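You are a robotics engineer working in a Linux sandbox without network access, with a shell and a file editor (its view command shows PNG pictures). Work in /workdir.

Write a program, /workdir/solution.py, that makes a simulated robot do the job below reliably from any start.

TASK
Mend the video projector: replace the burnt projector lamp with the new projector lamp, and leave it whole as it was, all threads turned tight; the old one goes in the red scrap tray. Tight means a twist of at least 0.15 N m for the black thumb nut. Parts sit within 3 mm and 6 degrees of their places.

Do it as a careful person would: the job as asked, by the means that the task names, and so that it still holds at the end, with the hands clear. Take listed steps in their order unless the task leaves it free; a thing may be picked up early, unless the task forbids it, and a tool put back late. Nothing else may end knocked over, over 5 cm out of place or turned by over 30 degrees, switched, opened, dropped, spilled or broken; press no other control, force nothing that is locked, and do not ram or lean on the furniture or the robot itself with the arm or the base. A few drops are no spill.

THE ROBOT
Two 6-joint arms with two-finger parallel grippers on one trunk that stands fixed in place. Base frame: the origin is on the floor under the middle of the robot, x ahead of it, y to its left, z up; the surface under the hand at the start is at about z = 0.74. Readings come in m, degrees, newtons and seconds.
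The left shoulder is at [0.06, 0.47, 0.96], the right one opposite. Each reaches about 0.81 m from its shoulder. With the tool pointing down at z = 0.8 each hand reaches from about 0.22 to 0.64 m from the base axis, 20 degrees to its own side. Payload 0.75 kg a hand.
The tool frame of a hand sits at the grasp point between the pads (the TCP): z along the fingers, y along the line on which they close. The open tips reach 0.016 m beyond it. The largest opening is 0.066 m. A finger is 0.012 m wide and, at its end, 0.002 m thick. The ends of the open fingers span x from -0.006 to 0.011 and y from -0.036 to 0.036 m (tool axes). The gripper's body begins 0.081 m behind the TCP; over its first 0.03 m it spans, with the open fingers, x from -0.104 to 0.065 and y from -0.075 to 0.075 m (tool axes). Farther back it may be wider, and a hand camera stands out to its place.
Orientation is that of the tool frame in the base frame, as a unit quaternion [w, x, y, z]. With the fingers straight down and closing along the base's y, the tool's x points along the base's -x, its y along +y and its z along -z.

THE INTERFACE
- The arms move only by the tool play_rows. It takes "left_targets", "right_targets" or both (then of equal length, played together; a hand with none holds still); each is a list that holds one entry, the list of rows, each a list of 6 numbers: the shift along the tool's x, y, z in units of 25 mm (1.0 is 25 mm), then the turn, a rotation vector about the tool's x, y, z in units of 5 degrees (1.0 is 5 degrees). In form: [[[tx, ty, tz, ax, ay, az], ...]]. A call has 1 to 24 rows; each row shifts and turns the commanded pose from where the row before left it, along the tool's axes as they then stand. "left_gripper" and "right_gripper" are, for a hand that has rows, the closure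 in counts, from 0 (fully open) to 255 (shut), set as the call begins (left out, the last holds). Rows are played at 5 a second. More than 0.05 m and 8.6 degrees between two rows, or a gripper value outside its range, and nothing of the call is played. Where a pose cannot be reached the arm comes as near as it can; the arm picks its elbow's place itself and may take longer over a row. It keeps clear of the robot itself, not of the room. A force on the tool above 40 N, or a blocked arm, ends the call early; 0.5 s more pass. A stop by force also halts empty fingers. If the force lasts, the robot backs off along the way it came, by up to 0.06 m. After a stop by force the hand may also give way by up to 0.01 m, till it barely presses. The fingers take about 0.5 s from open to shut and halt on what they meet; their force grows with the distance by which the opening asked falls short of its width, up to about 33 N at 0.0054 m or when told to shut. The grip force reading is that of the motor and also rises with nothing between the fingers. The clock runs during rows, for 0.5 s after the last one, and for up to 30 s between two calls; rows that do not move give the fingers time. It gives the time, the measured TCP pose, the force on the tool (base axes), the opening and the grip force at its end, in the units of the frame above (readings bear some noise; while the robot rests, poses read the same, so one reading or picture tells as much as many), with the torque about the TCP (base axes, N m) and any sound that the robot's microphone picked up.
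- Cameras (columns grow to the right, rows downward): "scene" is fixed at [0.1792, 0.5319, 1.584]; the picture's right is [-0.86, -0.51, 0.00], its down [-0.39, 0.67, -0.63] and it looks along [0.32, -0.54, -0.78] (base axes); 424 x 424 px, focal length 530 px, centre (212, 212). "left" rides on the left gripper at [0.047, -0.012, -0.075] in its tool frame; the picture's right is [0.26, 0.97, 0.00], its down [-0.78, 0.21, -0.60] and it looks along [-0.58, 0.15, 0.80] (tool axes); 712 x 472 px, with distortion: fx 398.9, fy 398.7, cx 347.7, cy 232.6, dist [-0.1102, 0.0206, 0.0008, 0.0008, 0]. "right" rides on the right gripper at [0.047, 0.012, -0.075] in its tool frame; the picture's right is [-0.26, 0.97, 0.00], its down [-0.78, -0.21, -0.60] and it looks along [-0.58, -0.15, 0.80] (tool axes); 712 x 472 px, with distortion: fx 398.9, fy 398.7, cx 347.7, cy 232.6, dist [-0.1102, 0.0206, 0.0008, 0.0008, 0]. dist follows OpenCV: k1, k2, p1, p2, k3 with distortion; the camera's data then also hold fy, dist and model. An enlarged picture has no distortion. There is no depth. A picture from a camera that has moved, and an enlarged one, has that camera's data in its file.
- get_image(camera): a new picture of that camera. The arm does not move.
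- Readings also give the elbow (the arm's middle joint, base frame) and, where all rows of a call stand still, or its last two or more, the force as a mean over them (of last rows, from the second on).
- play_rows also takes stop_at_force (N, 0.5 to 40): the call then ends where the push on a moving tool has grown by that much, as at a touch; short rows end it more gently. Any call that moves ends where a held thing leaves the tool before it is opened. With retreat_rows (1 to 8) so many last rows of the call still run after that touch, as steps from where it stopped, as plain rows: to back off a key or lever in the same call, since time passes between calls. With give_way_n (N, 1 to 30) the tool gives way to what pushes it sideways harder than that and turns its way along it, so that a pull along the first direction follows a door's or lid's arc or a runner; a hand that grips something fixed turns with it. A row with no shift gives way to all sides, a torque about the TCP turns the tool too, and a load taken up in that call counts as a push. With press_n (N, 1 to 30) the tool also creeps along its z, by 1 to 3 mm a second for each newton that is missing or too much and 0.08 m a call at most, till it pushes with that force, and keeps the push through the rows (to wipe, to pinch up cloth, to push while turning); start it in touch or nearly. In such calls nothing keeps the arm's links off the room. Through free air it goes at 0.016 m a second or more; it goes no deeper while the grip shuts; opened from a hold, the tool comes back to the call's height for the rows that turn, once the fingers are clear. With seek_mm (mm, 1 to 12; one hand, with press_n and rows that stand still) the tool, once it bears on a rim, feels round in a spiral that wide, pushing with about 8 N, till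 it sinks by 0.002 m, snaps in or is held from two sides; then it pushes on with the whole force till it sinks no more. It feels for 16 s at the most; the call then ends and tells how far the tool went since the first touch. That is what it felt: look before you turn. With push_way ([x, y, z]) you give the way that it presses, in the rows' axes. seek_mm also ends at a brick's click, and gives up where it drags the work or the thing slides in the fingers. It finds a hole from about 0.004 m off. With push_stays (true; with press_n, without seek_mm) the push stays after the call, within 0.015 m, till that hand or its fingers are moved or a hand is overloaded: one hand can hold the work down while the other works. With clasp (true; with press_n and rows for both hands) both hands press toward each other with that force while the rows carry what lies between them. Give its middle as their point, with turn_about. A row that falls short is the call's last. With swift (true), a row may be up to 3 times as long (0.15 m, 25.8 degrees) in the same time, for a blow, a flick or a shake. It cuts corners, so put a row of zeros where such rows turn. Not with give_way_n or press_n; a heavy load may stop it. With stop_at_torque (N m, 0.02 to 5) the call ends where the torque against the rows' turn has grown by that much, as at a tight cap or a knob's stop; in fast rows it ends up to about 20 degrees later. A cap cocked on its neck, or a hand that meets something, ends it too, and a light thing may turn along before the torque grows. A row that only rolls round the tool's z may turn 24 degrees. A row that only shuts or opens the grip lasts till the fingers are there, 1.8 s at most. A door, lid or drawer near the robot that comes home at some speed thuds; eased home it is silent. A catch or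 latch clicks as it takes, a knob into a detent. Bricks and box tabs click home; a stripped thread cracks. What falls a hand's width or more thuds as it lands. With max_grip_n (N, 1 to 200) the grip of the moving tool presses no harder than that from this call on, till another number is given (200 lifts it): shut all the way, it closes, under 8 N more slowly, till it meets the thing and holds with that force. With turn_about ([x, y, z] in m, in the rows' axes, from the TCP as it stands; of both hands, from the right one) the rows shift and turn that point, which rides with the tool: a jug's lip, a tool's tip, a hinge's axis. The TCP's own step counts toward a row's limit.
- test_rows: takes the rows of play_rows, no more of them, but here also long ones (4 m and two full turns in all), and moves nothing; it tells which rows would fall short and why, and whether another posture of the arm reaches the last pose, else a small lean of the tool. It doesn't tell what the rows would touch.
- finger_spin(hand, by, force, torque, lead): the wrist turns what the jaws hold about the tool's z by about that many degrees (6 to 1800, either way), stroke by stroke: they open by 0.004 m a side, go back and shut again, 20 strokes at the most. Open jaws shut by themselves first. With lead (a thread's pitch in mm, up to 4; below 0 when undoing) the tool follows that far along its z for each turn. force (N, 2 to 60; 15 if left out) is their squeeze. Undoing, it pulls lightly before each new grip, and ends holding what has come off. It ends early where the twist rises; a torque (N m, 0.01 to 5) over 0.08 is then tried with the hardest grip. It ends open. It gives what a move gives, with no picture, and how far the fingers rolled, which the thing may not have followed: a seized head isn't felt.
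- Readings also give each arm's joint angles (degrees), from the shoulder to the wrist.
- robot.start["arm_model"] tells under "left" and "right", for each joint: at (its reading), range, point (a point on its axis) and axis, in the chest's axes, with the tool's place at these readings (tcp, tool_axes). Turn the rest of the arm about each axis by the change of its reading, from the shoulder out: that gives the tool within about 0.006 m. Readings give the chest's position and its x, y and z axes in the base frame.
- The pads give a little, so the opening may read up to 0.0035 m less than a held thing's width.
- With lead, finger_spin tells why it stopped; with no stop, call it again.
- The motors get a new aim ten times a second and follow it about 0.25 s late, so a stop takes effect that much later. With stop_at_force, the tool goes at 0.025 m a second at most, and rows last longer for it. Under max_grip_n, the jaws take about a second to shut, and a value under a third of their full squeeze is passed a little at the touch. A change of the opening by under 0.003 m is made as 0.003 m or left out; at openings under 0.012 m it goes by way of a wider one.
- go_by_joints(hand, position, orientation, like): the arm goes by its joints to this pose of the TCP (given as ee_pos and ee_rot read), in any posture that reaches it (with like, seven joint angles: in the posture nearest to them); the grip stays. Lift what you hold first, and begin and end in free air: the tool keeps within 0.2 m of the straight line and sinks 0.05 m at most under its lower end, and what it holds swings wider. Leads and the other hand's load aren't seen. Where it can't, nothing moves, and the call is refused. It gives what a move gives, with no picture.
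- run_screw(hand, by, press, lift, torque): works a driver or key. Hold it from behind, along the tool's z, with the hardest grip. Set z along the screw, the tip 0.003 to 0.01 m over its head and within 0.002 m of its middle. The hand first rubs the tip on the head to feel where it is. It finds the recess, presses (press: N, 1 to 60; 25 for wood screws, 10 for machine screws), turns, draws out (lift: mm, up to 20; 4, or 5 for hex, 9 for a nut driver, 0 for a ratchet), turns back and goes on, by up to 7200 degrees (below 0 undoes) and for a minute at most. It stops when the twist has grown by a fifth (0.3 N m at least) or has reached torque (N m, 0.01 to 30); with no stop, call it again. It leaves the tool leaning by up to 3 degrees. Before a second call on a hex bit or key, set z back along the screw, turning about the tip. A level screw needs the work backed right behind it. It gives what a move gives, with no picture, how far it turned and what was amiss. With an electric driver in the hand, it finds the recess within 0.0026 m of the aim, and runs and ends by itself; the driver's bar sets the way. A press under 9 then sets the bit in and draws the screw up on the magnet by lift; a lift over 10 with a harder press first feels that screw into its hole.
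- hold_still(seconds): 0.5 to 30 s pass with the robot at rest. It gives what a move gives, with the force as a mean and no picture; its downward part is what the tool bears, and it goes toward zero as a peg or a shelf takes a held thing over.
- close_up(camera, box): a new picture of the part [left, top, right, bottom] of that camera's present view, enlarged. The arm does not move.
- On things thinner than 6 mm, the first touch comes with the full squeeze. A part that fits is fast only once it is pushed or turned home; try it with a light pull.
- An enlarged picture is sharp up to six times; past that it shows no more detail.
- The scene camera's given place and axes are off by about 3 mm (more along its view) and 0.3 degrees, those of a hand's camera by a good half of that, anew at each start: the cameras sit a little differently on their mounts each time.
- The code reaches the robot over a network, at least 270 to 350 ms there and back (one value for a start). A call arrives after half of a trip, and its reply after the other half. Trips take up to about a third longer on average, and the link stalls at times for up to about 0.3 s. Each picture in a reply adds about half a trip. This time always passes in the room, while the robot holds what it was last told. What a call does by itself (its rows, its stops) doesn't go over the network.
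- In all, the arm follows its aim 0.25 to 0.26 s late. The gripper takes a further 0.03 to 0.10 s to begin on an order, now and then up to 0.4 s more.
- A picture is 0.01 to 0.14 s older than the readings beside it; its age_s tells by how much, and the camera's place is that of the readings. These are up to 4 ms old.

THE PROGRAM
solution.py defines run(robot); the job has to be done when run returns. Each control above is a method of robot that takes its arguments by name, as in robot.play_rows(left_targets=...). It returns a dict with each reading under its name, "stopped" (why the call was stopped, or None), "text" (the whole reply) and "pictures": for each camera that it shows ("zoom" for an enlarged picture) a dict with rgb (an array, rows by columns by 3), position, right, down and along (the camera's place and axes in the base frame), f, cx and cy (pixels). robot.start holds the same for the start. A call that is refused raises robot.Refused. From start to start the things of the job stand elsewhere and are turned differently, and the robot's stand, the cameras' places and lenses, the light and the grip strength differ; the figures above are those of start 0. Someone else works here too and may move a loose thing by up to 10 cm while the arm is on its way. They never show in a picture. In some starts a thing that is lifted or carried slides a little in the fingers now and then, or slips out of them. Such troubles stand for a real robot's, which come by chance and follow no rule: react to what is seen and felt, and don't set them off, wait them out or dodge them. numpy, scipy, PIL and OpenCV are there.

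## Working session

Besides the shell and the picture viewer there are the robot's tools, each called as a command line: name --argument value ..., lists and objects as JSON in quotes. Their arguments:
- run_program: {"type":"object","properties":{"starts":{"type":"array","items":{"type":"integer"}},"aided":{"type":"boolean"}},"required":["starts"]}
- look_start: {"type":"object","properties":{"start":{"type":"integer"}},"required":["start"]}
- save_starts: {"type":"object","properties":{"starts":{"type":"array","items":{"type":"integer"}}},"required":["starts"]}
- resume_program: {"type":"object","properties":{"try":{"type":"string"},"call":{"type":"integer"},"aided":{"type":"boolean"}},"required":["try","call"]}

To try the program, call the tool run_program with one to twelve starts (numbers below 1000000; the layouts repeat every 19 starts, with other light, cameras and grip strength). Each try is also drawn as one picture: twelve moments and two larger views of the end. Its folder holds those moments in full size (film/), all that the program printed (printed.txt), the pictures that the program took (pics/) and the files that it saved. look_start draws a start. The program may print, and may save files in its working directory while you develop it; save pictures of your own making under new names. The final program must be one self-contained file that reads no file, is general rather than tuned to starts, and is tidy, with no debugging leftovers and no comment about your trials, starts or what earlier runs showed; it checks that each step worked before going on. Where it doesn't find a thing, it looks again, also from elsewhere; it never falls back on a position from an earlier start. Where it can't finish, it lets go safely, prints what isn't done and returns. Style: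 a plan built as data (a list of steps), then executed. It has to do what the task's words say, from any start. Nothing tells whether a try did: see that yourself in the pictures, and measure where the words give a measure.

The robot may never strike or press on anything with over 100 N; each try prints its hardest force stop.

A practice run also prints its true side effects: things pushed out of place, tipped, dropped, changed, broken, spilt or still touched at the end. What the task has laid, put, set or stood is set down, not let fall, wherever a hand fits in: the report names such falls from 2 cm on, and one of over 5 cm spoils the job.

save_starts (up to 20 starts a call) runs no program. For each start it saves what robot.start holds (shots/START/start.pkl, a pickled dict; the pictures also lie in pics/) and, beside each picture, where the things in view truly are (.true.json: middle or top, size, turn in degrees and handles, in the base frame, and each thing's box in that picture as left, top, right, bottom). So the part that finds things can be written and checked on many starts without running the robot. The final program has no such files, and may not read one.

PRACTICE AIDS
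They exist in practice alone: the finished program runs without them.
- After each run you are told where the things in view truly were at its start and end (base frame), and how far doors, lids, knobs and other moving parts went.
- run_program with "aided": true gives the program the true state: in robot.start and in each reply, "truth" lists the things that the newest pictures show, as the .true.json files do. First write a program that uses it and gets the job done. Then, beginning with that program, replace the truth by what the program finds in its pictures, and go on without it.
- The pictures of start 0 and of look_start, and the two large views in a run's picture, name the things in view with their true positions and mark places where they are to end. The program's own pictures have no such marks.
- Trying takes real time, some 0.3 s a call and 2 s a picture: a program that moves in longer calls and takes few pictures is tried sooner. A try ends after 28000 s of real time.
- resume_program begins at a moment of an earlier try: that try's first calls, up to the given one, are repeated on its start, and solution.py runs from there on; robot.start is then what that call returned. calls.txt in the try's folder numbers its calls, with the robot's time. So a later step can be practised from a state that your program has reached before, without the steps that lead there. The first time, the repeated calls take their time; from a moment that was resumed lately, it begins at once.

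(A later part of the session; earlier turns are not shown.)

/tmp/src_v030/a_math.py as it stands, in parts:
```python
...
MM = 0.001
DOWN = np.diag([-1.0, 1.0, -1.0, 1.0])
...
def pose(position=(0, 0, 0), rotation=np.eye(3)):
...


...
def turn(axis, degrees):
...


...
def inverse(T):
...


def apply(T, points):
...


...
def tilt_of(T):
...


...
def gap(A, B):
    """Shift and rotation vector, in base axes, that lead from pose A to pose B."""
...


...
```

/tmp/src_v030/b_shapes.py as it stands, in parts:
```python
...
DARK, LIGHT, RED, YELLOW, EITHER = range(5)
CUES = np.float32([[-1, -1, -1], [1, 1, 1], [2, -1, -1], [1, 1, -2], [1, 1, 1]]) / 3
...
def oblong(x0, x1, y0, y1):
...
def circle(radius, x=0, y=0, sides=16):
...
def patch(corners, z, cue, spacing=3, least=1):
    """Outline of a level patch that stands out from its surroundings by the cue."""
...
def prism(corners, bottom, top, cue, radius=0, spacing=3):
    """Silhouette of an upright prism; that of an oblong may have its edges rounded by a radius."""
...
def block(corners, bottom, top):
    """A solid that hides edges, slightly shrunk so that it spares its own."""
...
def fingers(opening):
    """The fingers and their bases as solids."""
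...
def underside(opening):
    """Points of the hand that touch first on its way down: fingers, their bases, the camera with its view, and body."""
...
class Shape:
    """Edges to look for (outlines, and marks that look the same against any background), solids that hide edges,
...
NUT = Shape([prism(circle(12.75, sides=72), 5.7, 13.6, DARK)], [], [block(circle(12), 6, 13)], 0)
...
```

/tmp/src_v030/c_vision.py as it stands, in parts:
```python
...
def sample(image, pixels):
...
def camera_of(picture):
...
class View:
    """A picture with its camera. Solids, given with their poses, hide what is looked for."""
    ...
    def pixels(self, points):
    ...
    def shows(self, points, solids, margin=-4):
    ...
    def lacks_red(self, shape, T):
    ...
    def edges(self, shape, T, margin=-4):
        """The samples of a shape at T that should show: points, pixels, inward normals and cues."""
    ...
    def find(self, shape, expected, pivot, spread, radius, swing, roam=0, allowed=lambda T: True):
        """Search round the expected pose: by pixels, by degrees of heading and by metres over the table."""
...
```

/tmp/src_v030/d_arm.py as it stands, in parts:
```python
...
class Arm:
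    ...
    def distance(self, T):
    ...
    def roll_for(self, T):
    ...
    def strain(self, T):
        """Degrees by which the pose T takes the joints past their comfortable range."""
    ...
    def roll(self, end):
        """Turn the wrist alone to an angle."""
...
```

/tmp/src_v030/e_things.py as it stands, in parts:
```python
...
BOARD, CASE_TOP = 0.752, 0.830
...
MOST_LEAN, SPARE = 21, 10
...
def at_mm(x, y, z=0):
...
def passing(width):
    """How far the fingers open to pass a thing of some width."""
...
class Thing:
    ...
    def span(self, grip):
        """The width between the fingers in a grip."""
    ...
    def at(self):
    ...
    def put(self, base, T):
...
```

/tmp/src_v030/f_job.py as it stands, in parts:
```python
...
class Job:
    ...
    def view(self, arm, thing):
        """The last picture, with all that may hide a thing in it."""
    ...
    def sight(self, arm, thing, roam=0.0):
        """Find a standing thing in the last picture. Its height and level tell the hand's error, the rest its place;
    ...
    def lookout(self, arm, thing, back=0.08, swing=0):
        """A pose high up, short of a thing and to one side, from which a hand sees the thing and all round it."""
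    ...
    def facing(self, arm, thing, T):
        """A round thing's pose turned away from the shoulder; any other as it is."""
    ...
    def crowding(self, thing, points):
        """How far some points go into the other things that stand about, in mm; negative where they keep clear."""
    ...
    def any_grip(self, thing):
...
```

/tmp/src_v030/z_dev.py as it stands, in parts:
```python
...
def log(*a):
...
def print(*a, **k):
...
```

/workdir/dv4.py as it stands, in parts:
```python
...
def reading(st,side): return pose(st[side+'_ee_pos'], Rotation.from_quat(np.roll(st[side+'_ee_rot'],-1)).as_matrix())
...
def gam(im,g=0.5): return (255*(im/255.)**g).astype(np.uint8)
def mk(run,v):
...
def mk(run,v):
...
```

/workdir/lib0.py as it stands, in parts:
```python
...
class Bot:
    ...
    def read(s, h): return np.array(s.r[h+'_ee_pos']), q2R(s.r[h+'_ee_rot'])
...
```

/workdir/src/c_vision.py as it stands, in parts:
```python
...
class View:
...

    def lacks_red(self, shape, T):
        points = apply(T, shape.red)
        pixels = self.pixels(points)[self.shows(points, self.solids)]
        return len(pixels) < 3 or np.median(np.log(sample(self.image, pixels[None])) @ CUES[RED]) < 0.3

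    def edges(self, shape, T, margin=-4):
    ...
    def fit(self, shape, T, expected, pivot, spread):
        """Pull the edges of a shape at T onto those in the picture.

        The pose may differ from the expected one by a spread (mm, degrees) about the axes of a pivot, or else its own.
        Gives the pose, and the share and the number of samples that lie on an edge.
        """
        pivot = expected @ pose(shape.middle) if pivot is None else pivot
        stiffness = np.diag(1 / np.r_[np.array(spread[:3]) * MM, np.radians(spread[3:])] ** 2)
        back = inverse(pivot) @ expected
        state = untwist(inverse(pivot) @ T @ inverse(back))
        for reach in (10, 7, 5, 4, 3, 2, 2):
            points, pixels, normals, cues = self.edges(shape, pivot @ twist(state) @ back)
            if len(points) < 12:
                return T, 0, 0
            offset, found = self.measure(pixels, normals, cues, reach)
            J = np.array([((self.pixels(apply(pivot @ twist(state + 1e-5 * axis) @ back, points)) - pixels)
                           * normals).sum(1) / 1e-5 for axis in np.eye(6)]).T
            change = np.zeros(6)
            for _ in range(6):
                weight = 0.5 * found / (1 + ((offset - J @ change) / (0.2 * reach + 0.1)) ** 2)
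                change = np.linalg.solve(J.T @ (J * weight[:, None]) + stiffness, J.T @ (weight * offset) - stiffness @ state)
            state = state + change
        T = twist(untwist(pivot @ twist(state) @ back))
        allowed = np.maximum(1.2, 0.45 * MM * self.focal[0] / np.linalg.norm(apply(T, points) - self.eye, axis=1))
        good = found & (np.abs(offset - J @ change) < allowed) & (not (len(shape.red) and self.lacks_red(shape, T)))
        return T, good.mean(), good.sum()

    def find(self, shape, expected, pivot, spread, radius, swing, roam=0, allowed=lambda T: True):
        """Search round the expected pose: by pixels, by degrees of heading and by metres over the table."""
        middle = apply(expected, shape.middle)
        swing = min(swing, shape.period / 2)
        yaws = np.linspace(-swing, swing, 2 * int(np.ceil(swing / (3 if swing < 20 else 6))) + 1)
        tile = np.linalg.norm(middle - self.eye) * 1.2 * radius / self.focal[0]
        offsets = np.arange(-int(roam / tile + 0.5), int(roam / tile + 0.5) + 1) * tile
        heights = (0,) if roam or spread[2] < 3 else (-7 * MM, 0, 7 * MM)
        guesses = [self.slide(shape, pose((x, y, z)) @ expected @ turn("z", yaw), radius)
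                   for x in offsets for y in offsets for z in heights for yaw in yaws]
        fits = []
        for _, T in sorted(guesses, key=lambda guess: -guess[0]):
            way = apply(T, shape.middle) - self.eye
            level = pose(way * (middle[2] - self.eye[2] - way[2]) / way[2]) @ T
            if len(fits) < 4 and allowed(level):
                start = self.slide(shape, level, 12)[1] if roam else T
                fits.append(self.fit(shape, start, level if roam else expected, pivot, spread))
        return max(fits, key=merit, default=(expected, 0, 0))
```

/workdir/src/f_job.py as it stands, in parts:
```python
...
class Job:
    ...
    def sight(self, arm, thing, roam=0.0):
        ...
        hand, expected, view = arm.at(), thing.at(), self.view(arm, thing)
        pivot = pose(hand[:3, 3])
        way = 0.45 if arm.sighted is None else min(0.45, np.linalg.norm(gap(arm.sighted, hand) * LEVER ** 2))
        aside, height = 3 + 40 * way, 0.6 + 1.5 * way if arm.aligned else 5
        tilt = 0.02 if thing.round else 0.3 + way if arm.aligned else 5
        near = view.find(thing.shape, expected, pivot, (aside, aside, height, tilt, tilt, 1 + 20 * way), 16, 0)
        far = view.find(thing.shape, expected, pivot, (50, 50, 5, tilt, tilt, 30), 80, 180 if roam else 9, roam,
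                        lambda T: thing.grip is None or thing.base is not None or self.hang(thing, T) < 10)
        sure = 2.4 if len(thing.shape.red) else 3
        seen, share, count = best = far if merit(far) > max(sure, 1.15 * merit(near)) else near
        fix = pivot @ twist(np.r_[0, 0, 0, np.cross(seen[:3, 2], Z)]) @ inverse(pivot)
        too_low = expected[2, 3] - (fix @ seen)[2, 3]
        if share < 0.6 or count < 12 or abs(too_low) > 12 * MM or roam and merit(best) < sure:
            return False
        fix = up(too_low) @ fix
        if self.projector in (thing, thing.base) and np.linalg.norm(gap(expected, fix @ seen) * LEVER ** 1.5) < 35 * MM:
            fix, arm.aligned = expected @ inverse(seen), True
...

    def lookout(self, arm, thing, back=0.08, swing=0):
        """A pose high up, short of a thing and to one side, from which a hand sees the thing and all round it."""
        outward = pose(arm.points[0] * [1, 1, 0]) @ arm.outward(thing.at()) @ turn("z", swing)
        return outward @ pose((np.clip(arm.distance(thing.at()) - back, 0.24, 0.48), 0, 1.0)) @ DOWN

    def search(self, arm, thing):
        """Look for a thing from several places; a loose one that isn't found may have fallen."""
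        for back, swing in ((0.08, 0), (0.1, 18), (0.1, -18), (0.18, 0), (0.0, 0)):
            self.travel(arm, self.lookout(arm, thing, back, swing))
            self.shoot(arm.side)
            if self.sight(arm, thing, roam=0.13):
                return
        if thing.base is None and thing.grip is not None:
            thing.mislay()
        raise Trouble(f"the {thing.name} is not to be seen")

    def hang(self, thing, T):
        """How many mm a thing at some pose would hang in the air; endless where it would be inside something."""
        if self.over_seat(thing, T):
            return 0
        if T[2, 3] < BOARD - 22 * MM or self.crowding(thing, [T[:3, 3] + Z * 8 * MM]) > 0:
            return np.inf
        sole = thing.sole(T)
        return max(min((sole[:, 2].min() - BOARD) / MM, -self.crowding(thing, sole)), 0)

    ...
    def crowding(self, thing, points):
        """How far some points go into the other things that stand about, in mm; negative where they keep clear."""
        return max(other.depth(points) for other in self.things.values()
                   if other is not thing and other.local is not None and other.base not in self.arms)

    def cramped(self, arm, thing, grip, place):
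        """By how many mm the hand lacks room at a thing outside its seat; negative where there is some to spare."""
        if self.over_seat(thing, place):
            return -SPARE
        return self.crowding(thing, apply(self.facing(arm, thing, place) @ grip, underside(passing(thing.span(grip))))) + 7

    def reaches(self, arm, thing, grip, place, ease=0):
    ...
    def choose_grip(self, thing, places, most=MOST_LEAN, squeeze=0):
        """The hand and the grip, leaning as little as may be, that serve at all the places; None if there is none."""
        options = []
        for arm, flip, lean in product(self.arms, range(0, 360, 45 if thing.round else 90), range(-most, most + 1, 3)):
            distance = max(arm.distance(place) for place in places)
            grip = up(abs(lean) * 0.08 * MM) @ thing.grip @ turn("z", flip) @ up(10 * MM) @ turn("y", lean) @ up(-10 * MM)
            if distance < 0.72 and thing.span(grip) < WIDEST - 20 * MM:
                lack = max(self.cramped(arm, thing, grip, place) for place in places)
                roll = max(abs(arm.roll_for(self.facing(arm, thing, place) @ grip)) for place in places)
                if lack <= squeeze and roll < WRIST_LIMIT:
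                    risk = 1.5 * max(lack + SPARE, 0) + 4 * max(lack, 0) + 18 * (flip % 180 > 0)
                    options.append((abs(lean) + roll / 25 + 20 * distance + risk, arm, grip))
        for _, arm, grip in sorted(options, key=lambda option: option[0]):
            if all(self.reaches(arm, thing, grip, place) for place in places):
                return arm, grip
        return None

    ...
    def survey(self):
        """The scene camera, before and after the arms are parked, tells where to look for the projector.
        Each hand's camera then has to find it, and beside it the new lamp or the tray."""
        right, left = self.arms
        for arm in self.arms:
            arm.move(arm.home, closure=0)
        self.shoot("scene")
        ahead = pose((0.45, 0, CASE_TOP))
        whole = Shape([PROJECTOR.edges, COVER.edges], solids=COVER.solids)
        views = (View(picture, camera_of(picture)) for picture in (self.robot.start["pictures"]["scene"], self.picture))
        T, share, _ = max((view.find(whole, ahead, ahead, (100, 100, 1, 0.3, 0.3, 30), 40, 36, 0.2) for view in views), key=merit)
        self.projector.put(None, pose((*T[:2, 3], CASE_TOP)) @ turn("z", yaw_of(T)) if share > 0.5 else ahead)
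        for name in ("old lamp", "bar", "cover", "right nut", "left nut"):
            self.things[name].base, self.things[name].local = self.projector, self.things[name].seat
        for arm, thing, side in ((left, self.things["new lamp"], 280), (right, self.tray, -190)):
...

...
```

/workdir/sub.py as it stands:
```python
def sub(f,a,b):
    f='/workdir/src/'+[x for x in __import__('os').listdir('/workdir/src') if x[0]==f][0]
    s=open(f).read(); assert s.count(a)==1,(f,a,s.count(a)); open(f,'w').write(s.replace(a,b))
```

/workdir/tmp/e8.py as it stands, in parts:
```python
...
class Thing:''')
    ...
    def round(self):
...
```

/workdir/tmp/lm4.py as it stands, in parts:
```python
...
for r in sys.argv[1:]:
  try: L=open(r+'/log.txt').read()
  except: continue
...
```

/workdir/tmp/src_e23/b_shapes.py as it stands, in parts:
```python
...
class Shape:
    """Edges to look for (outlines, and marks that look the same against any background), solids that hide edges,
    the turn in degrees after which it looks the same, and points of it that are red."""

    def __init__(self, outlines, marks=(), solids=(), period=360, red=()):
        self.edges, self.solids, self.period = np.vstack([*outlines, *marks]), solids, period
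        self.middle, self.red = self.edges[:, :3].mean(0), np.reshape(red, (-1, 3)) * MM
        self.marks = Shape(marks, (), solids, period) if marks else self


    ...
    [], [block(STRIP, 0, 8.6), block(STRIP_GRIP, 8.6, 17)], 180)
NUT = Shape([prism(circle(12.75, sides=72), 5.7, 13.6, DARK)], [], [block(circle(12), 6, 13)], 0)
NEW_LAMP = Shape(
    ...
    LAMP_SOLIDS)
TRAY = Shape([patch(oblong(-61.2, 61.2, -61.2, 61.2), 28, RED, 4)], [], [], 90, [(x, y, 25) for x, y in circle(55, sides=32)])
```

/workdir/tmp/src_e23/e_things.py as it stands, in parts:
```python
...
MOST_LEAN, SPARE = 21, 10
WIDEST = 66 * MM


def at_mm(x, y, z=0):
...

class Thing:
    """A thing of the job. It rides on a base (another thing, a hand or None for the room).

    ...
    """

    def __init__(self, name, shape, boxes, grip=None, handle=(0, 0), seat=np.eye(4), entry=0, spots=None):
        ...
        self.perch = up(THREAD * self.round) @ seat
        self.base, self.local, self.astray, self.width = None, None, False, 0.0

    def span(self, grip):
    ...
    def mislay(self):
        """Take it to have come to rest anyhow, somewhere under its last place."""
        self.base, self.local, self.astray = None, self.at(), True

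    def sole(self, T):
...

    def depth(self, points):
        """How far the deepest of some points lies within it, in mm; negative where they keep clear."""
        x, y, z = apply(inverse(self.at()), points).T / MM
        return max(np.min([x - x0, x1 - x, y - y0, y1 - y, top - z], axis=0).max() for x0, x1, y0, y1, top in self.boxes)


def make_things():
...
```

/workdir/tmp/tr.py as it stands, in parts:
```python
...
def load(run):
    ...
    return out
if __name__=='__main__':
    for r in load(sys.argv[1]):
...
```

```bash
cd /workdir && cat > tmp/p345.py <<'EOF'
exec(open('dv4.py').read())
def at345(n):
    j,a=mk('runs/032_start345',73)
    nominal=inverse(a.reading())@camera_of(j.picture)
    pic=json.load(open(f'runs/031_start345/pics/{n}_right.json')); pic['rgb']=cv2.imread(f'runs/031_start345/pics/{n}_right.png')[:,:,::-1].copy()
    T=camera_of(pic)@inverse(nominal); j.picture=pic
    j.state['right_ee_pos']=T[:3,3]; j.state['right_ee_rot']=np.roll(Rotation.from_matrix(T[:3,:3]).as_quat(),1); j.state['right_grip_width']=0.066
    return j,a
if __name__=='__main__':
    F=[]; f0=View.find
    def f(s,*a,**k):
        r=f0(s,*a,**k); F.append(r); return r
    View.find=f
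    true=pose((0.254,-0.378,0.752)); t=[]
    for n in (516,519,521,523,525,527,529,532):
        for astray in (False,True):
            j,a=at345(n); nut=j.things['right nut']; nut.astray=astray; F.clear(); v=j.view(a,nut)
            ok=j.sight(a,nut,roam=0.13*(n not in(516,529)))
            print(n,astray,ok,nut.at()[:3,3]*1e3,'px',v.pixels(true[None,:3,3]+Z*.013)[0],[f'{r[0][:3,3]*1e3} {r[1]:.2f}/{r[2]}' for r in sorted(F,key=merit)[::-1][:2]])
        im=gam(j.picture['rgb'][:,:,::-1].copy(),.7)
        if ok:
            for u in v.edges(NUT,nut.at())[1]: cv2.circle(im,(int(u[0]),int(u[1])),1,(0,255,0),-1)
        if n in(519,521,525,532): t.append(im)
    cv2.imwrite('tmp/o.png',np.vstack([np.hstack(t[:2]),np.hstack(t[2:])]))
    print(np.degrees(a.limits))
EOF
python3 tmp/p345.py
```

```text
516 False False [ 267.08 -298.35  752.00] px [ 92.69 -26.73] ['[ 244.18 -281.48  752.14] 0.12/9', '[ 267.08 -298.35  752.00] 0.00/0']
516 True False [ 267.08 -298.35  752.00] px [ 92.69 -26.73] ['[ 244.26 -282.32  753.02] 0.09/7', '[ 267.08 -298.35  869.00] 0.00/0']
519 False False [ 267.08 -298.35  752.00] px [264.32  11.44] ['[ 398.72 -518.07  748.88] 0.67/52', '[ 267.08 -298.35  752.00] 0.00/0']
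519 True True [ 402.06 -519.95  743.12] px [264.32  11.44] ['[ 399.24 -516.23  744.33] 0.82/64', '[ 260.40 -240.31  769.15] 0.72/56']
521 False False [ 267.08 -298.35  752.00] px [172.08  -1.54] ['[ 250.62 -372.10  751.83] 1.00/34', '[ 267.08 -298.35  752.00] 0.00/0']
521 True True [ 258.39 -238.04  761.44] px [172.08  -1.54] ['[ 258.72 -238.29  761.45] 1.00/78', '[ 250.37 -372.40  752.72] 1.00/34']
523 False False [ 267.08 -298.35  752.00] px [358.96  -1.01] ['[ 397.78 -513.78  749.31] 0.60/47', '[ 267.08 -298.35  752.00] 0.00/0']
523 True False [ 267.08 -298.35  752.00] px [358.96  -1.01] ['[ 422.28 -367.78  768.46] 0.79/62', '[ 263.53 -240.54  764.19] 0.78/61']
525 False False [ 267.08 -298.35  752.00] px [263.85  12.42] ['[ 396.67 -515.55  751.07] 0.60/47', '[ 267.08 -298.35  752.00] 0.00/0']
525 True False [ 267.08 -298.35  752.00] px [263.85  12.42] ['[ 260.43 -240.35  768.39] 0.78/61', '[ 391.44 -516.50  747.08] 0.78/61']
527 False False [ 267.08 -298.35  752.00] px [252.37 -24.24] ['[ 397.00 -517.12  750.35] 0.64/50', '[ 267.08 -298.35  752.00] 0.00/0']
527 True False [ 267.08 -298.35  752.00] px [252.37 -24.24] ['[ 395.25 -521.16  739.78] 0.77/60', '[ 261.80 -239.51  769.27] 0.71/55']
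529 False False [ 267.08 -298.35  752.00] px [107.79 -14.82] ['[ 243.88 -281.77  752.12] 0.09/7', '[ 267.08 -298.35  752.00] 0.00/0']
529 True False [ 267.08 -298.35  752.00] px [107.79 -14.82] ['[ 243.87 -283.86  752.96] 0.09/7', '[ 267.08 -298.35  869.00] 0.00/0']
532 False False [ 267.08 -298.35  752.00] px [259.78   6.87] ['[ 398.11 -517.76  749.16] 0.73/57', '[ 267.08 -298.35  752.00] 0.00/0']
532 True False [ 267.08 -298.35  752.00] px [259.78   6.87] ['[ 438.52 -267.97  746.33] 0.73/57', '[ 422.97 -271.32  766.03] 0.71/55']
[[-175.00  175.00]
 [-104.00   70.00]
 [   2.00  178.00]
 [-175.00  175.00]
 [-105.00  126.00]
 [-175.00  175.00]]
```

View /workdir/tmp/o.png

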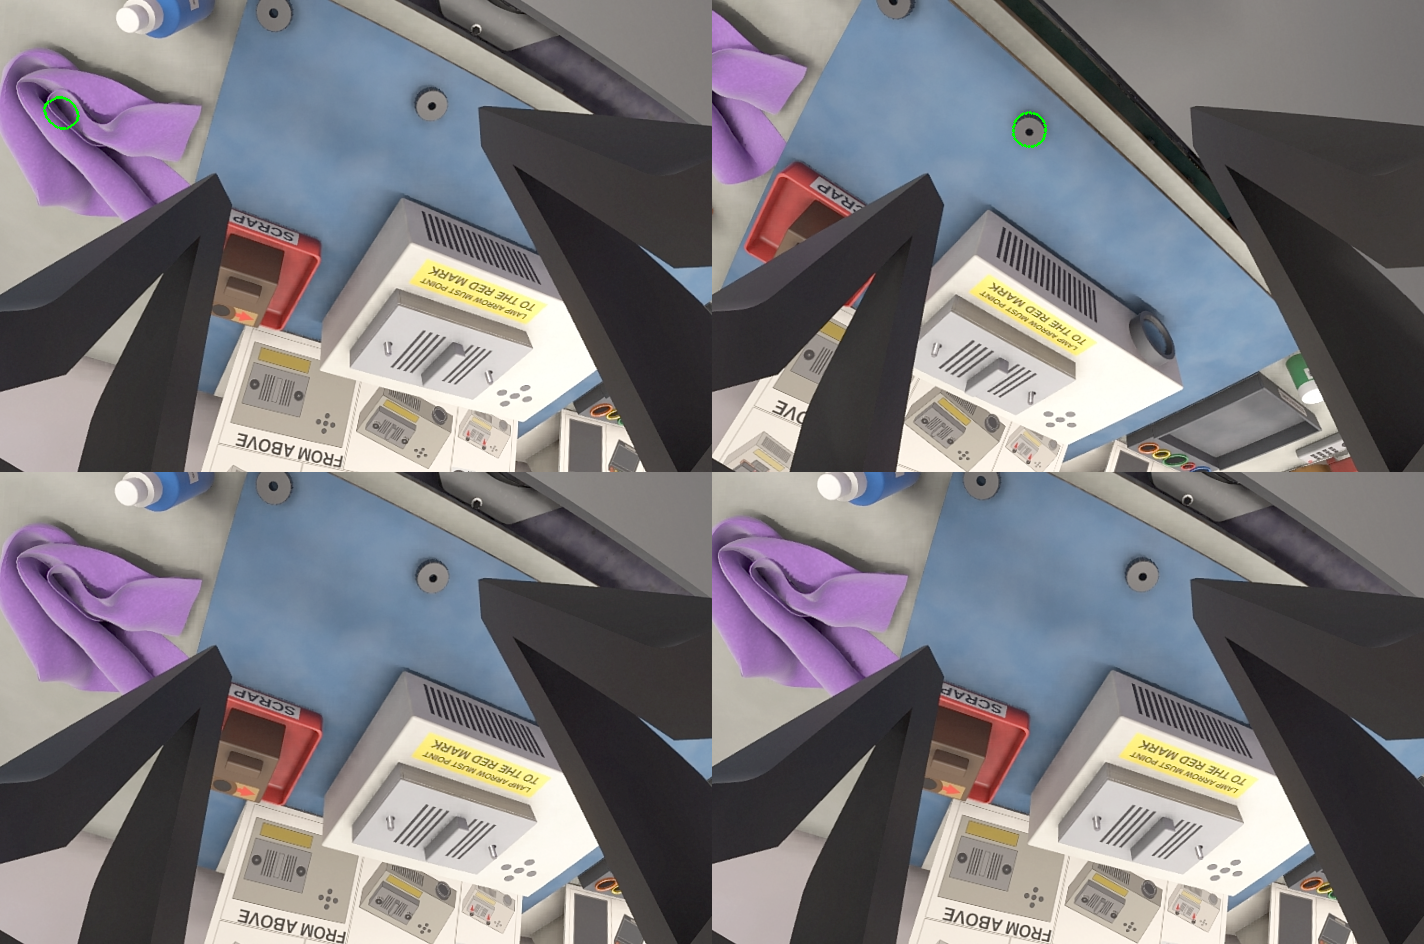

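```bash
cd /workdir && cat > tmp/col.py <<'EOF'
exec(open('dv4.py').read())
import re
FACE=np.array([(x,y,13) for x,y in circle(8)])*MM
out=[]
for d in sorted(glob.glob('runs/02[5689]_start*')):
    if not os.path.exists(d+'/log.txt'): continue
    L=[(int(m[1]),m[2],m[3]) for m in re.finditer(r'v(\d+) (sight . |load |stands )(\w+ nut) (?:0\.[89]|1\.0)',open(d+'/log.txt').read())]
    res=[]
    for v,kind,name in L[::2]:
        try: j,a=mk(d,v)
        except Exception as e: continue
        t=j.things[name]; view=j.view(a,t); T,s,c=view.find(NUT,t.at(),None,(5,5,3,1,1,1),30,0)
        if s<0.8: continue
        P=apply(T,FACE); px=view.pixels(P)[view.shows(P,view.solids)]
        col=np.median(np.log(sample(view.image,px[None]))[0],0) if len(px) else np.zeros(3)
        res.append((np.ptp(col),len(px),v,kind))
    if res: print(d[-12:],len(res),'max %.2f'%max(res)[0],max(res)[2:],'fewest',min(r[1] for r in res),flush=True); out+=res
print(np.percentile([r[0] for r in out],[50,90,99,100]))
exec(open('tmp/p345.py').read().split("if __name__")[0])
for n,p in ((519,(399,-516,744)),(532,(398,-518,749)),(527,(395,-521,740)),(523,(422,-368,768)),(532,(438,-268,746)),(532,(423,-271,766)),(519,(254,-378,752))):
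    j,a=at345(n); view=j.view(a,j.things['right nut']); P=apply(at_mm(*p),FACE); px=view.pixels(P)[view.shows(P,view.solids)]
    print(n,p,len(px),np.ptp(np.median(np.log(sample(view.image,px[None]))[0],0)))
EOF
timeout 550 python3 tmp/col.py | tail -52
```

```text
025_start300 25 max 0.06 (24, 'stands ') fewest 16
025_start301 25 max 0.06 (90, 'load ') fewest 16
025_start302 26 max 0.06 (28, 'stands ') fewest 16
025_start303 21 max 0.09 (22, 'stands ') fewest 16
025_start304 26 max 0.07 (28, 'stands ') fewest 14
025_start305 24 max 0.06 (29, 'stands ') fewest 16
025_start306 24 max 0.09 (28, 'stands ') fewest 16
025_start307 25 max 0.06 (9, 'stands ') fewest 14
025_start308 24 max 0.08 (26, 'stands ') fewest 16
025_start309 23 max 0.05 (32, 'load ') fewest 16
025_start310 24 max 0.05 (101, 'stands ') fewest 16
025_start311 26 max 0.03 (35, 'load ') fewest 16
026_start315 24 max 0.14 (108, 'stands ') fewest 16
026_start316 25 max 0.08 (92, 'load ') fewest 14
026_start318 21 max 0.16 (27, 'stands ') fewest 16
026_start319 24 max 0.09 (91, 'stands ') fewest 14
026_start320 24 max 0.04 (28, 'stands ') fewest 16
026_start321 1 max 0.05 (7, 'stands ') fewest 16
026_start322 36 max 0.04 (32, 'load ') fewest 16
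026_start328 25 max 0.08 (17, 'load ') fewest 16
028_start315 14 max 0.14 (104, 'load ') fewest 16
029_start313 25 max 0.07 (89, 'stands ') fewest 16
029_start315 1 max 0.13 (7, 'stands ') fewest 16
029_start317 24 max 0.05 (75, 'load ') fewest 16
029_start318 26 max 0.15 (99, 'stands ') fewest 14
029_start321 24 max 0.09 (90, 'load ') fewest 16
029_start322 24 max 0.07 (101, 'stands ') fewest 16
029_start323 24 max 0.11 (22, 'stands ') fewest 16
029_start324 24 max 0.07 (22, 'stands ') fewest 14
029_start325 24 max 0.05 (22, 'stands ') fewest 16
029_start326 24 max 0.07 (98, 'stands ') fewest 14
[0.04 0.08 0.14 0.16]
519 (399, -516, 744) 16 0.52735734
532 (398, -518, 749) 16 0.58748627
527 (395, -521, 740) 16 0.5429647
523 (422, -368, 768) 16 0.53205204
532 (438, -268, 746) 16 0.6441815
532 (423, -271, 766) 16 0.57438755
519 (254, -378, 752) 11 0.26283836
```

```bash
cd /workdir && cat > tmp/e29.py <<'EOF'
from sub import sub
sub('b', '''    the turn in degrees after which it looks the same, and points of it that are red."""

    def __init__(self, outlines, marks=(), solids=(), period=360, red=()):
        self.edges, self.solids, self.period = np.vstack([*outlines, *marks]), solids, period
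        self.middle, self.red = self.edges[:, :3].mean(0), np.reshape(red, (-1, 3)) * MM
''', '''    the turn in degrees after which it looks the same, and points on a plain face of it that is red or else grey."""

    def __init__(self, outlines, marks=(), solids=(), period=360, face=(), red=False):
        self.edges, self.solids, self.period = np.vstack([*outlines, *marks]), solids, period
        self.middle, self.face, self.red = self.edges[:, :3].mean(0), np.reshape(face, (-1, 3)) * MM, red
''')
sub('b', '''NUT = Shape([prism(circle(12.75, sides=72), 5.7, 13.6, DARK)], [], [block(circle(12), 6, 13)], 0)''',
'''NUT = Shape([prism(circle(12.75, sides=72), 5.7, 13.6, DARK)], [], [block(circle(12), 6, 13)], 0,
            [(x, y, 13) for x, y in circle(8)])''')
sub('b', '''TRAY = Shape([patch(oblong(-61.2, 61.2, -61.2, 61.2), 28, RED, 4)], [], [], 90, [(x, y, 25) for x, y in circle(55, sides=32)])''',
'''TRAY = Shape([patch(oblong(-61.2, 61.2, -61.2, 61.2), 28, RED, 4)], [], [], 90,
             [(x, y, 25) for x, y in circle(55, sides=32)], red=True)''')
sub('c', '''    def lacks_red(self, shape, T):
        points = apply(T, shape.red)
        pixels = self.pixels(points)[self.shows(points, self.solids)]
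        return len(pixels) < 3 or np.median(np.log(sample(self.image, pixels[None])) @ CUES[RED]) < 0.3
''', '''    def has_colour(self, shape, T):
        """Whether the plain face of a shape at T, if it has one, shows in its colour."""
        if not len(shape.face):
            return True
        points = apply(T, shape.face)
        pixels = self.pixels(points)[self.shows(points, self.solids)]
        if len(pixels) < 3:
            return False
        colours = np.log(sample(self.image, pixels[None])[0])
        return np.median(colours @ CUES[RED]) > 0.3 if shape.red else np.ptp(np.median(colours, axis=0)) < 0.35
''')
sub('c', '''& (not (len(shape.red) and self.lacks_red(shape, T)))''', '''& self.has_colour(shape, T)''')
sub('c', '''            if len(fits) < 4 and allowed(level):
''', '''            if len(fits) < 4 and allowed(level) and (not roam or self.has_colour(shape, level)):
''')
sub('f', '''sure = 2.4 if len(thing.shape.red) else 3''', '''sure = 2.4 if thing is self.tray else 3''')
sub('e', '''        self.base, self.local, self.astray, self.width = None, None, False, 0.0
''', '''        self.base, self.local, self.astray, self.lost_at, self.width = None, None, False, None, 0.0
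''')
sub('e', '''        """Take it to have come to rest anyhow, somewhere under its last place."""
        self.base, self.local, self.astray = None, self.at(), True
''', '''        """Take it to have come to rest anyhow, somewhere under its last sure place."""
        self.lost_at = self.lost_at if self.astray else self.at()
        self.base, self.local, self.astray = None, self.lost_at, True
''')
sub('e', '''
    def depth(self, points):
        """How far the deepest of some points lies within it, in mm; negative where they keep clear."""
        x, y, z = apply(inverse(self.at()), points).T / MM
        return max(np.min([x - x0, x1 - x, y - y0, y1 - y, top - z], axis=0).max() for x0, x1, y0, y1, top in self.boxes)
''', '')
sub('e', '''class Thing:
''', '''def depth(boxes, T, points):
    """How far the deepest of some points lies within boxes that stand at T, in mm; negative where they keep clear."""
    x, y, z = apply(inverse(T), points).T / MM
    return max(np.min([x - x0, x1 - x, y - y0, y1 - y, top - z], axis=0).max() for x0, x1, y0, y1, top in boxes)


class Thing:
''')
sub('e', '''WIDEST = 66 * MM
''', '''WIDEST = 66 * MM
BESIDE_BOARD = [(-400, 400, -700, -275, 105), (-400, 400, 375, 800, 105)]
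''')
sub('f', '''        return max(other.depth(points) for other in self.things.values()''', '''        return max(depth(other.boxes, other.at(), points) for other in self.things.values()''')
sub('f', '''    def lookout(self, arm, thing, back=0.08, swing=0):
        """A pose high up, short of a thing and to one side, from which a hand sees the thing and all round it."""
        outward = pose(arm.points[0] * [1, 1, 0]) @ arm.outward(thing.at()) @ turn("z", swing)
        return outward @ pose((np.clip(arm.distance(thing.at()) - back, 0.24, 0.48), 0, 1.0)) @ DOWN
''', '''    def lookout(self, arm, thing, back, swing):
        """A pose high up and short of a thing, from which a hand looks at it: outward, or swung round it by an angle."""
        T = pose((*thing.at()[:2, 3], 1.0)) @ arm.outward(thing.at()) @ turn("z", swing) @ pose((-back, 0, 0))
        farther = np.clip(arm.distance(T), 0.24, 0.48) - arm.distance(T)
        return pose(arm.outward(T)[:3, 0] * farther) @ T @ DOWN
''')
sub('f', '''((0.08, 0), (0.1, 18), (0.1, -18), (0.18, 0), (0.0, 0)):''', '''((0.08, 0), (0.12, 60), (0.12, -60), (0.18, 0), (0.12, 120), (0.12, -120)):''')
sub('f', '''        if T[2, 3] < BOARD - 22 * MM or self.crowding(thing, [T[:3, 3] + Z * 8 * MM]) > 0:
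            return np.inf
''', '''        twins = [other.at() for other in self.things.values() if other is not thing and other.shape is thing.shape]
        if (T[2, 3] < BOARD - 22 * MM or self.crowding(thing, [T[:3, 3] + Z * 8 * MM]) > 0
                or any(np.linalg.norm(gap(T, twin)[:2]) < 22 * MM for twin in twins)):
            return np.inf
''')
sub('f', '''        """How many mm a thing at some pose would hang in the air; endless where it would be inside something."""''',
'''        """How many mm a thing at some pose would hang in the air; endless where something else is in that place."""''')
sub('f', '''        return self.crowding(thing, apply(self.facing(arm, thing, place) @ grip, underside(passing(thing.span(grip))))) + 7
''', '''        return self.crowding(thing, self.hand_at(arm, thing, grip, place)) + 7
''')
sub('f', '''    def cramped(self, arm, thing, grip, place):''', '''    def hand_at(self, arm, thing, grip, place):
        return apply(self.facing(arm, thing, place) @ grip, underside(passing(thing.span(grip))))

    def cramped(self, arm, thing, grip, place):''')
sub('f', '''        """The hand and the grip, leaning as little as may be, that serve at all the places; None if there is none."""''',
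'''        """The hand and the grip that serve at all the places; None if there is none. It leans as little as may be
        and keeps away from whatever may stand beside the board."""''')
sub('f', '''                    risk = 1.5 * max(lack + SPARE, 0) + 4 * max(lack, 0) + 18 * (flip % 180 > 0)
''', '''                    beside = depth(BESIDE_BOARD, self.board, self.hand_at(arm, thing, grip, places[0]))
                    risk = 1.5 * max(lack + SPARE, 0) + 4 * max(lack, 0) + 1.5 * max(beside, 0) + 18 * (flip % 180 > 0)
''')
EOF
cd /workdir && (python3 fake2.py 5 60 0 v > tmp/before.txt; PYTHONPATH=. python3 tmp/e29.py && python3 fake2.py 5 70 0 v > tmp/after.txt; n=$(($(wc -l < tmp/before.txt)-1)); echo $n; diff <(head -$n tmp/before.txt) <(head -$n tmp/after.txt) | head -30; tail -1 tmp/before.txt tmp/after.txt; python3 tmp/p345.py | cut -c1-170)
```

```text
42
1c1
< 12 rn:r6/25(-180,-165) ln:l0/25(-180,180) cc:l18/12(-150,285) bb:l18/40(-165,30) ol:l9/12(-165,-90) ol:r0/12f(48,-193) nl:l9/12f bb:l18/40 cc:l18/12 rn:r6/25 ln:l0/25
---
> 12 rn:r6/25(-180,-165) ln:l0/25(-180,180) cc:l18/12(-150,285) bb:l18/40(-165,30) ol:l9/12(-165,-90) ol:r0/12f(48,-193) nl:l12/31f bb:l18/40 cc:l18/12 rn:r6/25 ln:l0/25
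18c18
< 6 rn:r0/25(-180,-165) ln:r12/25(-180,-105) cc:r0/12(-90,-180) bb:r0/40(-165,0) ol:r0/12f(50,-187) nl:l15/12(-165,120) nl:r0/12f bb:r0/40 cc:r0/12 rn:r0/25 ln:r12/25
---
> 6 rn:r0/25(-180,-165) ln:r12/25(-180,-105) cc:r0/12(-90,-180) bb:r0/40(-165,0) ol:r0/12f(50,-187) nl:l15/12f(-165,120) nl:r0/12f bb:r0/40 cc:r0/12 rn:r0/25 ln:r12/25
34,42c34
< 16 rn:r0/25(-180,-165) ln:r0/25(-180,-120) cc:r0/12(-90,-180) bb:r0/40(-165,-15) ol:r0/12f(52,-191) nl:l0/12(-165,105) nl:r0/12f bb:r0/40 cc:r0/12 rn:r0/25 ln:r0/25
< 16 rn:r0/25(-180,-165) ln:r0/25(-165,-120) cc:r0/12(-165,-15) bb:r0/40(-120,-165) ol:r0/12f(49,-185) nl:l0/12(-165,105) nl:r0/12f bb:r0/40 cc:r0/12 rn:r0/25 ln:r6/25
< 0 rn:r0/25(-180,-165) ln:l9/25(-180,180) cc:r6/12(-90,-180) bb:r3/40(-165,-30) ol:r0/12f(43,-191) nl:l0/12f(-165,105) nl:r0/12f bb:r3/40 cc:r6/12 rn:r0/25 ln:l9/25
< 9 rn:r3/25(-180,-165) ln:l0/25(-180,180) cc:l12/12(-150,285) bb:l9/40(-165,30) ol:r12/12f(45,-194) nl:l6/12 bb:l9/40 cc:l12/12 rn:r3/25 ln:l0/25
< 2 rn:r0/25(-180,-165) ln:l6/25(-180,180) cc:r6/12(-90,-180) bb:r6/40(-165,-30) ol:r0/12f(51,-195) nl:l0/12f(-165,105) nl:r0/12f bb:r6/40 cc:r6/12 rn:r0/25 ln:l6/25
< 4 rn:r0/25(-180,-165) ln:l3/25(-180,180) cc:r3/12(-90,-180) bb:r3/40(-165,-30) ol:r0/12f(47,-186) nl:l12/12f bb:r3/40 cc:r3/12 rn:r0/25 ln:l3/25
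< 7 rn:r0/25(-180,-165) ln:r0/25(-180,-90) cc:r0/12(-90,-180) bb:r0/40(-165,15) ol:r0/12f(45,-186) nl:l0/31f(-165,135) nl:r0/12f bb:r0/40 cc:r0/12 rn:r0/25 ln:r6/25
< 17 rn:r0/25(-180,-165) ln:l9/25(-180,180) cc:r6/12(-90,-180) bb:r3/40(-165,-30) ol:r0/12f(47,-186) nl:l0/12(-165,105) nl:r0/12f bb:r3/40 cc:r6/12 rn:r0/25 ln:l9/25
< 8 rn:r0/25(-180,-165) ln:l12/25(-180,165) cc:r3/12(-90,-180) bb:r0/40(-165,-30) ol:r0/12f(50,-192) nl:l0/12(-165,105) nl:r0/12f bb:r0/40 cc:r3/12 rn:r0/25 ln:l12/25
---
> 33 0 [ 0.   12.   16.17 18.  ]
516 False False [ 267.08 -298.35  752.00] px [ 92.69 -26.73] ['[ 244.18 -281.48  752.14] 0.00/0', '[ 267.08 -298.35  752.00] 0.00/0']
516 True False [ 267.08 -298.35  752.00] px [ 92.69 -26.73] ['[ 267.08 -298.35  869.00] 0.00/0', '[ 267.08 -298.35  849.50] 0.00/0']
519 False False [ 267.08 -298.35  752.00] px [264.32  11.44] ['[ 252.11 -371.19  754.61] 0.92/46', '[ 267.08 -298.35  752.00] 0.00/0']
519 True False [ 267.08 -298.35  752.00] px [264.32  11.44] ['[ 251.37 -370.67  761.33] 0.92/45', '[ 338.87 -186.31  812.99] 0.56/44']
521 False False [ 267.08 -298.35  752.00] px [172.08  -1.54] ['[ 250.62 -372.10  751.83] 1.00/34', '[ 267.08 -298.35  752.00] 0.00/0']
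521 True True [ 250.28 -371.91  752.71] px [172.08  -1.54] ['[ 250.37 -372.40  752.72] 1.00/34', '[ 339.20 -171.92  797.35] 0.67/52']
523 False False [ 267.08 -298.35  752.00] px [358.96  -1.01] ['[ 284.89 -438.29  751.61] 0.32/25', '[ 267.08 -298.35  752.00] 0.00/0']
523 True False [ 267.08 -298.35  752.00] px [358.96  -1.01] ['[ 455.63 -210.88  859.63] 0.57/32', '[ 459.25 -208.33  856.71] 0.45/25']
525 False False [ 267.08 -298.35  752.00] px [263.85  12.42] ['[ 252.25 -371.03  754.15] 0.80/41', '[ 267.08 -298.35  752.00] 0.00/0']
525 True False [ 267.08 -298.35  752.00] px [263.85  12.42] ['[ 333.95 -137.16  806.44] 0.62/48', '[ 390.02 -166.52  885.55] 0.56/44']
527 False False [ 267.08 -298.35  752.00] px [252.37 -24.24] ['[ 185.83 -145.49  750.85] 0.33/26', '[ 267.08 -298.35  752.00] 0.00/0']
527 True False [ 267.08 -298.35  752.00] px [252.37 -24.24] ['[ 325.17 -194.55  836.15] 0.53/41', '[ 341.77 -184.92  797.76] 0.53/41']
529 False False [ 267.08 -298.35  752.00] px [107.79 -14.82] ['[ 243.88 -281.77  752.12] 0.00/0', '[ 267.08 -298.35  752.00] 0.00/0']
529 True False [ 267.08 -298.35  752.00] px [107.79 -14.82] ['[ 267.08 -298.35  869.00] 0.00/0', '[ 267.08 -298.35  849.50] 0.00/0']
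532 False False [ 267.08 -298.35  752.00] px [259.78   6.87] ['[ 252.63 -371.45  753.22] 0.80/36', '[ 267.08 -298.35  752.00] 0.00/0']
532 True False [ 267.08 -298.35  752.00] px [259.78   6.87] ['[ 251.79 -371.30  757.73] 0.84/37', '[ 337.89 -187.86  814.57] 0.55/43']
[[-175.00  175.00]
 [-104.00   70.00]
 [   2.00  178.00]
 [-175.00  175.00]
 [-105.00  126.00]
 [-175.00  175.00]]tail: option used in invalid context -- 1
```

```bash
cd /workdir && cat > tmp/e30.py <<'EOF'
from sub import sub
sub('e', '''BESIDE_BOARD = [(-400, 400, -700, -275, 105), (-400, 400, 375, 800, 105)]''', '''BESIDE_BOARD = [(-400, 400, -700, -280, 90), (-400, 400, 380, 800, 90)]''')
sub('f', '''+ 1.5 * max(beside, 0) +''', '''+ 2 * max(beside, 0) +''')
EOF
PYTHONPATH=. python3 tmp/e30.py && (python3 fake2.py 5 95 0 v > tmp/after.txt & cat > tmp/g345.py <<'EOF'
exec(open('tmp/p345.py').read().split("if __name__")[0])
j,a=at345(519); nut=j.things['right nut']; print(j.board[:3,3]*1e3)
for x,y in ((-193,-243),(-175,-250),(-150,-245),(-200,-225),(-205,-200),(-120,-245),(-180,-165)):
    nut.put(None,j.board@at_mm(x,y)); c=j.any_grip(nut)
    if c is None: print(x,y,None); continue
    arm,g=c; P=j.hand_at(arm,nut,g,nut.at()); r=np.linalg.norm(P[:,:2]-(0.272,-0.44),axis=1)-0.018
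    print(x,y,arm.side,'lean',round(tilt_of(g)),'roll',round(arm.roll_for(j.facing(arm,nut,nut.at())@g)),'clear of bottle %.0f'%(np.maximum(r,P[:,2]-0.85).min()*1e3))
nut.put(None,j.board@at_mm(-180,-165))
true=np.array([[0.254,-0.378,0.765]])
for back,swing in ((0.08, 0), (0.12, 60), (0.12, -60), (0.18, 0), (0.12, 120), (0.12, -120)):
    T=j.lookout(a,nut,back,swing); v=View(j.picture,T@a.mount); print(back,swing,T[:3,3],'strain',a.strain(T),'roll',round(a.roll_for(T)),v.pixels(true)[0],v.shows(true,[(T,f) for f in fingers(.066)],-20))
# coverage of a 10 cm disc round each usual spot
for side,spots in (('right',((-180,-165),(-180,-105),(-165,-30),(-90,-180),(-165,105))),('left',((-180,165),(-165,30),(-150,285),(30,280)))):
  for dy in (0,0.1,0.2):
    arm=[x for x in j.arms if x.side==side][0]; out=[]
    for s in spots:
        nut.put(None,pose((0,dy,0))@j.board@at_mm(*s)); P=np.array([nut.at()[:3,3]+(x,y,.013) for r in (30,60,100,130) for x,y in np.array(circle(r))*MM]); n=np.zeros(len(P)); st=0
        for back,swing in ((0.08, 0), (0.12, 60), (0.12, -60), (0.18, 0), (0.12, 120), (0.12, -120)):
            T=j.lookout(arm,nut,back,swing); st=max(st,arm.strain(T)); n+=View(j.picture,T@arm.mount).shows(P,[(T,f) for f in fingers(.066)],-25)
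        out.append(f'{s} d{arm.distance(nut.at()):.2f} min{n.min():.0f} mean{n.mean():.1f} st{st:.0f}')
    print(side,dy,' | '.join(out))
EOF
python3 tmp/g345.py; wait); n=$(($(wc -l < tmp/after.txt)-1)); n=$((n<42?n:42)); echo $n; diff <(head -$n tmp/before.txt) <(head -$n tmp/after.txt) | head
```

```text
[ 446.26 -132.83  752.00]
-193 -243 right lean 9 roll -45 clear of bottle -7
-175 -250 right lean 21 roll 91 clear of bottle 18
-150 -245 right lean 12 roll 90 clear of bottle 11
-200 -225 right lean 0 roll 0 clear of bottle 3
-205 -200 right lean 0 roll 0 clear of bottle 11
-120 -245 right lean 9 roll 90 clear of bottle 8
-180 -165 right lean 0 roll 0 clear of bottle 25
0.08 0 [ 0.24 -0.32  1.00] strain 0 roll 0 [262.00   2.30] [False]
0.12 60 [ 0.29 -0.42  1.00] strain 0 roll -86 [404.39  74.44] [ True]
0.12 -60 [ 0.16 -0.25  1.00] strain 0 roll 86 [295.22 206.80] [ True]
0.18 0 [ 0.24 -0.32  1.00] strain 0 roll 0 [262.00   2.30] [False]
0.12 120 [ 0.38 -0.34  1.00] strain 0 roll -138 [472.74 133.60] [ True]
0.12 -120 [ 0.25 -0.18  1.00] strain 0 roll 138 [373.35 243.92] [ True]
right 0 (-180, -165) d0.27 min1 mean4.9 st0 | (-180, -105) d0.31 min2 mean5.2 st0 | (-165, -30) d0.38 min3 mean5.3 st0 | (-90, -180) d0.34 min2 mean5.2 st0 | (-165, 105) d0.49 min2 mean5.1 st0
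right 0.1 (-180, -165) d0.34 min2 mean5.3 st0 | (-180, -105) d0.39 min3 mean5.4 st0 | (-165, -30) d0.46 min2 mean5.2 st0 | (-90, -180) d0.39 min2 mean5.3 st0 | (-165, 105) d0.58 min1 mean4.5 st0
right 0.2 (-180, -165) d0.43 min2 mean5.3 st0 | (-180, -105) d0.48 min2 mean5.2 st0 | (-165, -30) d0.55 min2 mean4.8 st0 | (-90, -180) d0.46 min2 mean5.1 st0 | (-165, 105) d0.68 min2 mean3.5 st0
left 0 (-180, 165) d0.48 min3 mean5.2 st0 | (-165, 30) d0.61 min2 mean4.3 st0 | (-150, 285) d0.40 min3 mean5.3 st0 | (30, 280) d0.53 min1 mean4.9 st0
left 0.1 (-180, 165) d0.40 min3 mean5.3 st0 | (-165, 30) d0.52 min2 mean5.0 st0 | (-150, 285) d0.32 min2 mean5.2 st0 | (30, 280) d0.47 min2 mean5.1 st0
left 0.2 (-180, 165) d0.31 min3 mean5.3 st0 | (-165, 30) d0.43 min2 mean5.2 st0 | (-150, 285) d0.26 min2 mean4.9 st0 | (30, 280) d0.43 min2 mean5.3 st0
42
```

```bash
cd /workdir && sed -i 's/^BESIDE_BOARD = .*/BESIDE_BOARD = [(-400, 400, -700, -275, 110), (-400, 400, 380, 800, 90)]/' src/e_things.py && (python3 fake2.py 5 95 0 v > tmp/after.txt & python3 tmp/g345.py | head -8; wait); n=$(($(wc -l < tmp/after.txt)-1)); n=$((n<42?n:42)); echo $n; diff <(head -$n tmp/before.txt) <(head -$n tmp/after.txt) | head
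```

```text
[ 446.26 -132.83  752.00]
-193 -243 right lean 12 roll 135 clear of bottle 12
-175 -250 right lean 21 roll 91 clear of bottle 18
-150 -245 right lean 21 roll 91 clear of bottle 18
-200 -225 right lean 9 roll 135 clear of bottle 13
-205 -200 right lean 12 roll 0 clear of bottle 13
-120 -245 right lean 18 roll 91 clear of bottle 14
-180 -165 right lean 0 roll 0 clear of bottle 25
42
```

```bash
cd /workdir && python3 build.py 13 runs/032_start345 11 && python3 - <<'EOF'
import glob,os
pics=sorted(int(os.path.basename(f).split('_')[0]) for f in glob.glob('runs/031_start345/pics/*.png'))
calls=[l.split() for l in open('runs/031_start345/calls.txt') if l[0].isdigit()]
g=[c for c in calls if c[3]=='get_image']
print(len(pics),len(g),pics[:4]); k=len(pics)-pics.index(512); print(g[-k],g[-k+1])
EOF
```

```text
call ['437']
117 114 [0, 0, 0, 4]
['460', '797.9', 's', 'get_image'] ['463', '803.4', 's', 'get_image']
```

resume_program --try "runs/031_start345" --call 460

```text
start 345: the program ran to its end; ended at 1048 s after 148 calls; force stops 0; side effects: none; picture: runs/033_start345/film.png
truly, at the start (base frame, m): new projector lamp middle [0.457, 0.156, 0.786], turned -14.0 degrees; grey lamp cover middle [0.447, -0.135, 0.848], turned -90.0 degrees; black thumb nut middle [0.447, -0.079, 0.858], turned -90.0 degrees; black thumb nut middle [0.447, -0.191, 0.858], turned -90.0 degrees; red scrap tray top [0.497, -0.325, 0.756], turned 90.0 degrees; video projector middle [0.439, -0.08, 0.807], turned -90.0 degrees; green polish jar middle [0.272, 0.262, 0.769], turned -90.0 degrees; red screen brush middle [0.268, 0.322, 0.785], turned -90.0 degrees; blue job board middle [0.507, -0.09, 0.746], turned -90.0 degrees; blue screen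 spray middle [0.272, -0.44, 0.795], turned -90.0 degrees; red scrap tray middle [0.497, -0.325, 0.766], turned -90.0 degrees; screen care caddy middle [0.452, 0.335, 0.755], turned -90.0 degrees; yellow swab tube middle [0.268, -0.498, 0.78], turned -90.0 degrees; projector leaflet middle [0.682, -0.09, 0.885], turned -90.0 degrees; purple screen cloth middle [0.413, -0.5, 0.759], its own corners [[0.345, -0.41, 0.759], [0.418, -0.492, 0.741], [0.466, -0.546, 0.741], [0.441, -0.397, 0.74]], 24% lying open; orange dust blower middle [0.582, -0.455, 0.792], turned -90.0 degrees
truly, at the end (base frame, m): new projector lamp middle [0.44, -0.138, 0.812], turned -93.0 degrees; grey lamp cover middle [0.44, -0.138, 0.848], turned -92.0 degrees; black thumb nut middle [0.265, -0.242, 0.759], turned -20.0 degrees; black thumb nut middle [0.437, -0.194, 0.858], turned -28.0 degrees; burnt projector lamp middle [0.497, -0.324, 0.79], turned -89.0 degrees; red scrap tray top [0.497, -0.325, 0.756], turned 90.0 degrees; video projector middle [0.434, -0.083, 0.807], turned -93.0 degrees; blue job board middle [0.507, -0.09, 0.746], turned -90.0 degrees; red scrap tray middle [0.497, -0.325, 0.766], turned -90.0 degrees; projector leaflet middle [0.682, -0.09, 0.885], turned -90.0 degrees; red screen brush middle [0.268, 0.322, 0.785], turned -90.0 degrees; grey replacement remote middle [0.337, 0.555, 0.749], turned 2.0 degrees; green polish jar middle [0.272, 0.262, 0.769], turned -90.0 degrees; screen care caddy middle [0.452, 0.335, 0.755], turned -90.0 degrees; blue screen spray middle [0.272, -0.44, 0.795], turned -90.0 degrees; orange dust blower middle [0.582, -0.455, 0.792], turned -90.0 degrees
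The right nut is tight, with a twist of 0.39 N m.
```

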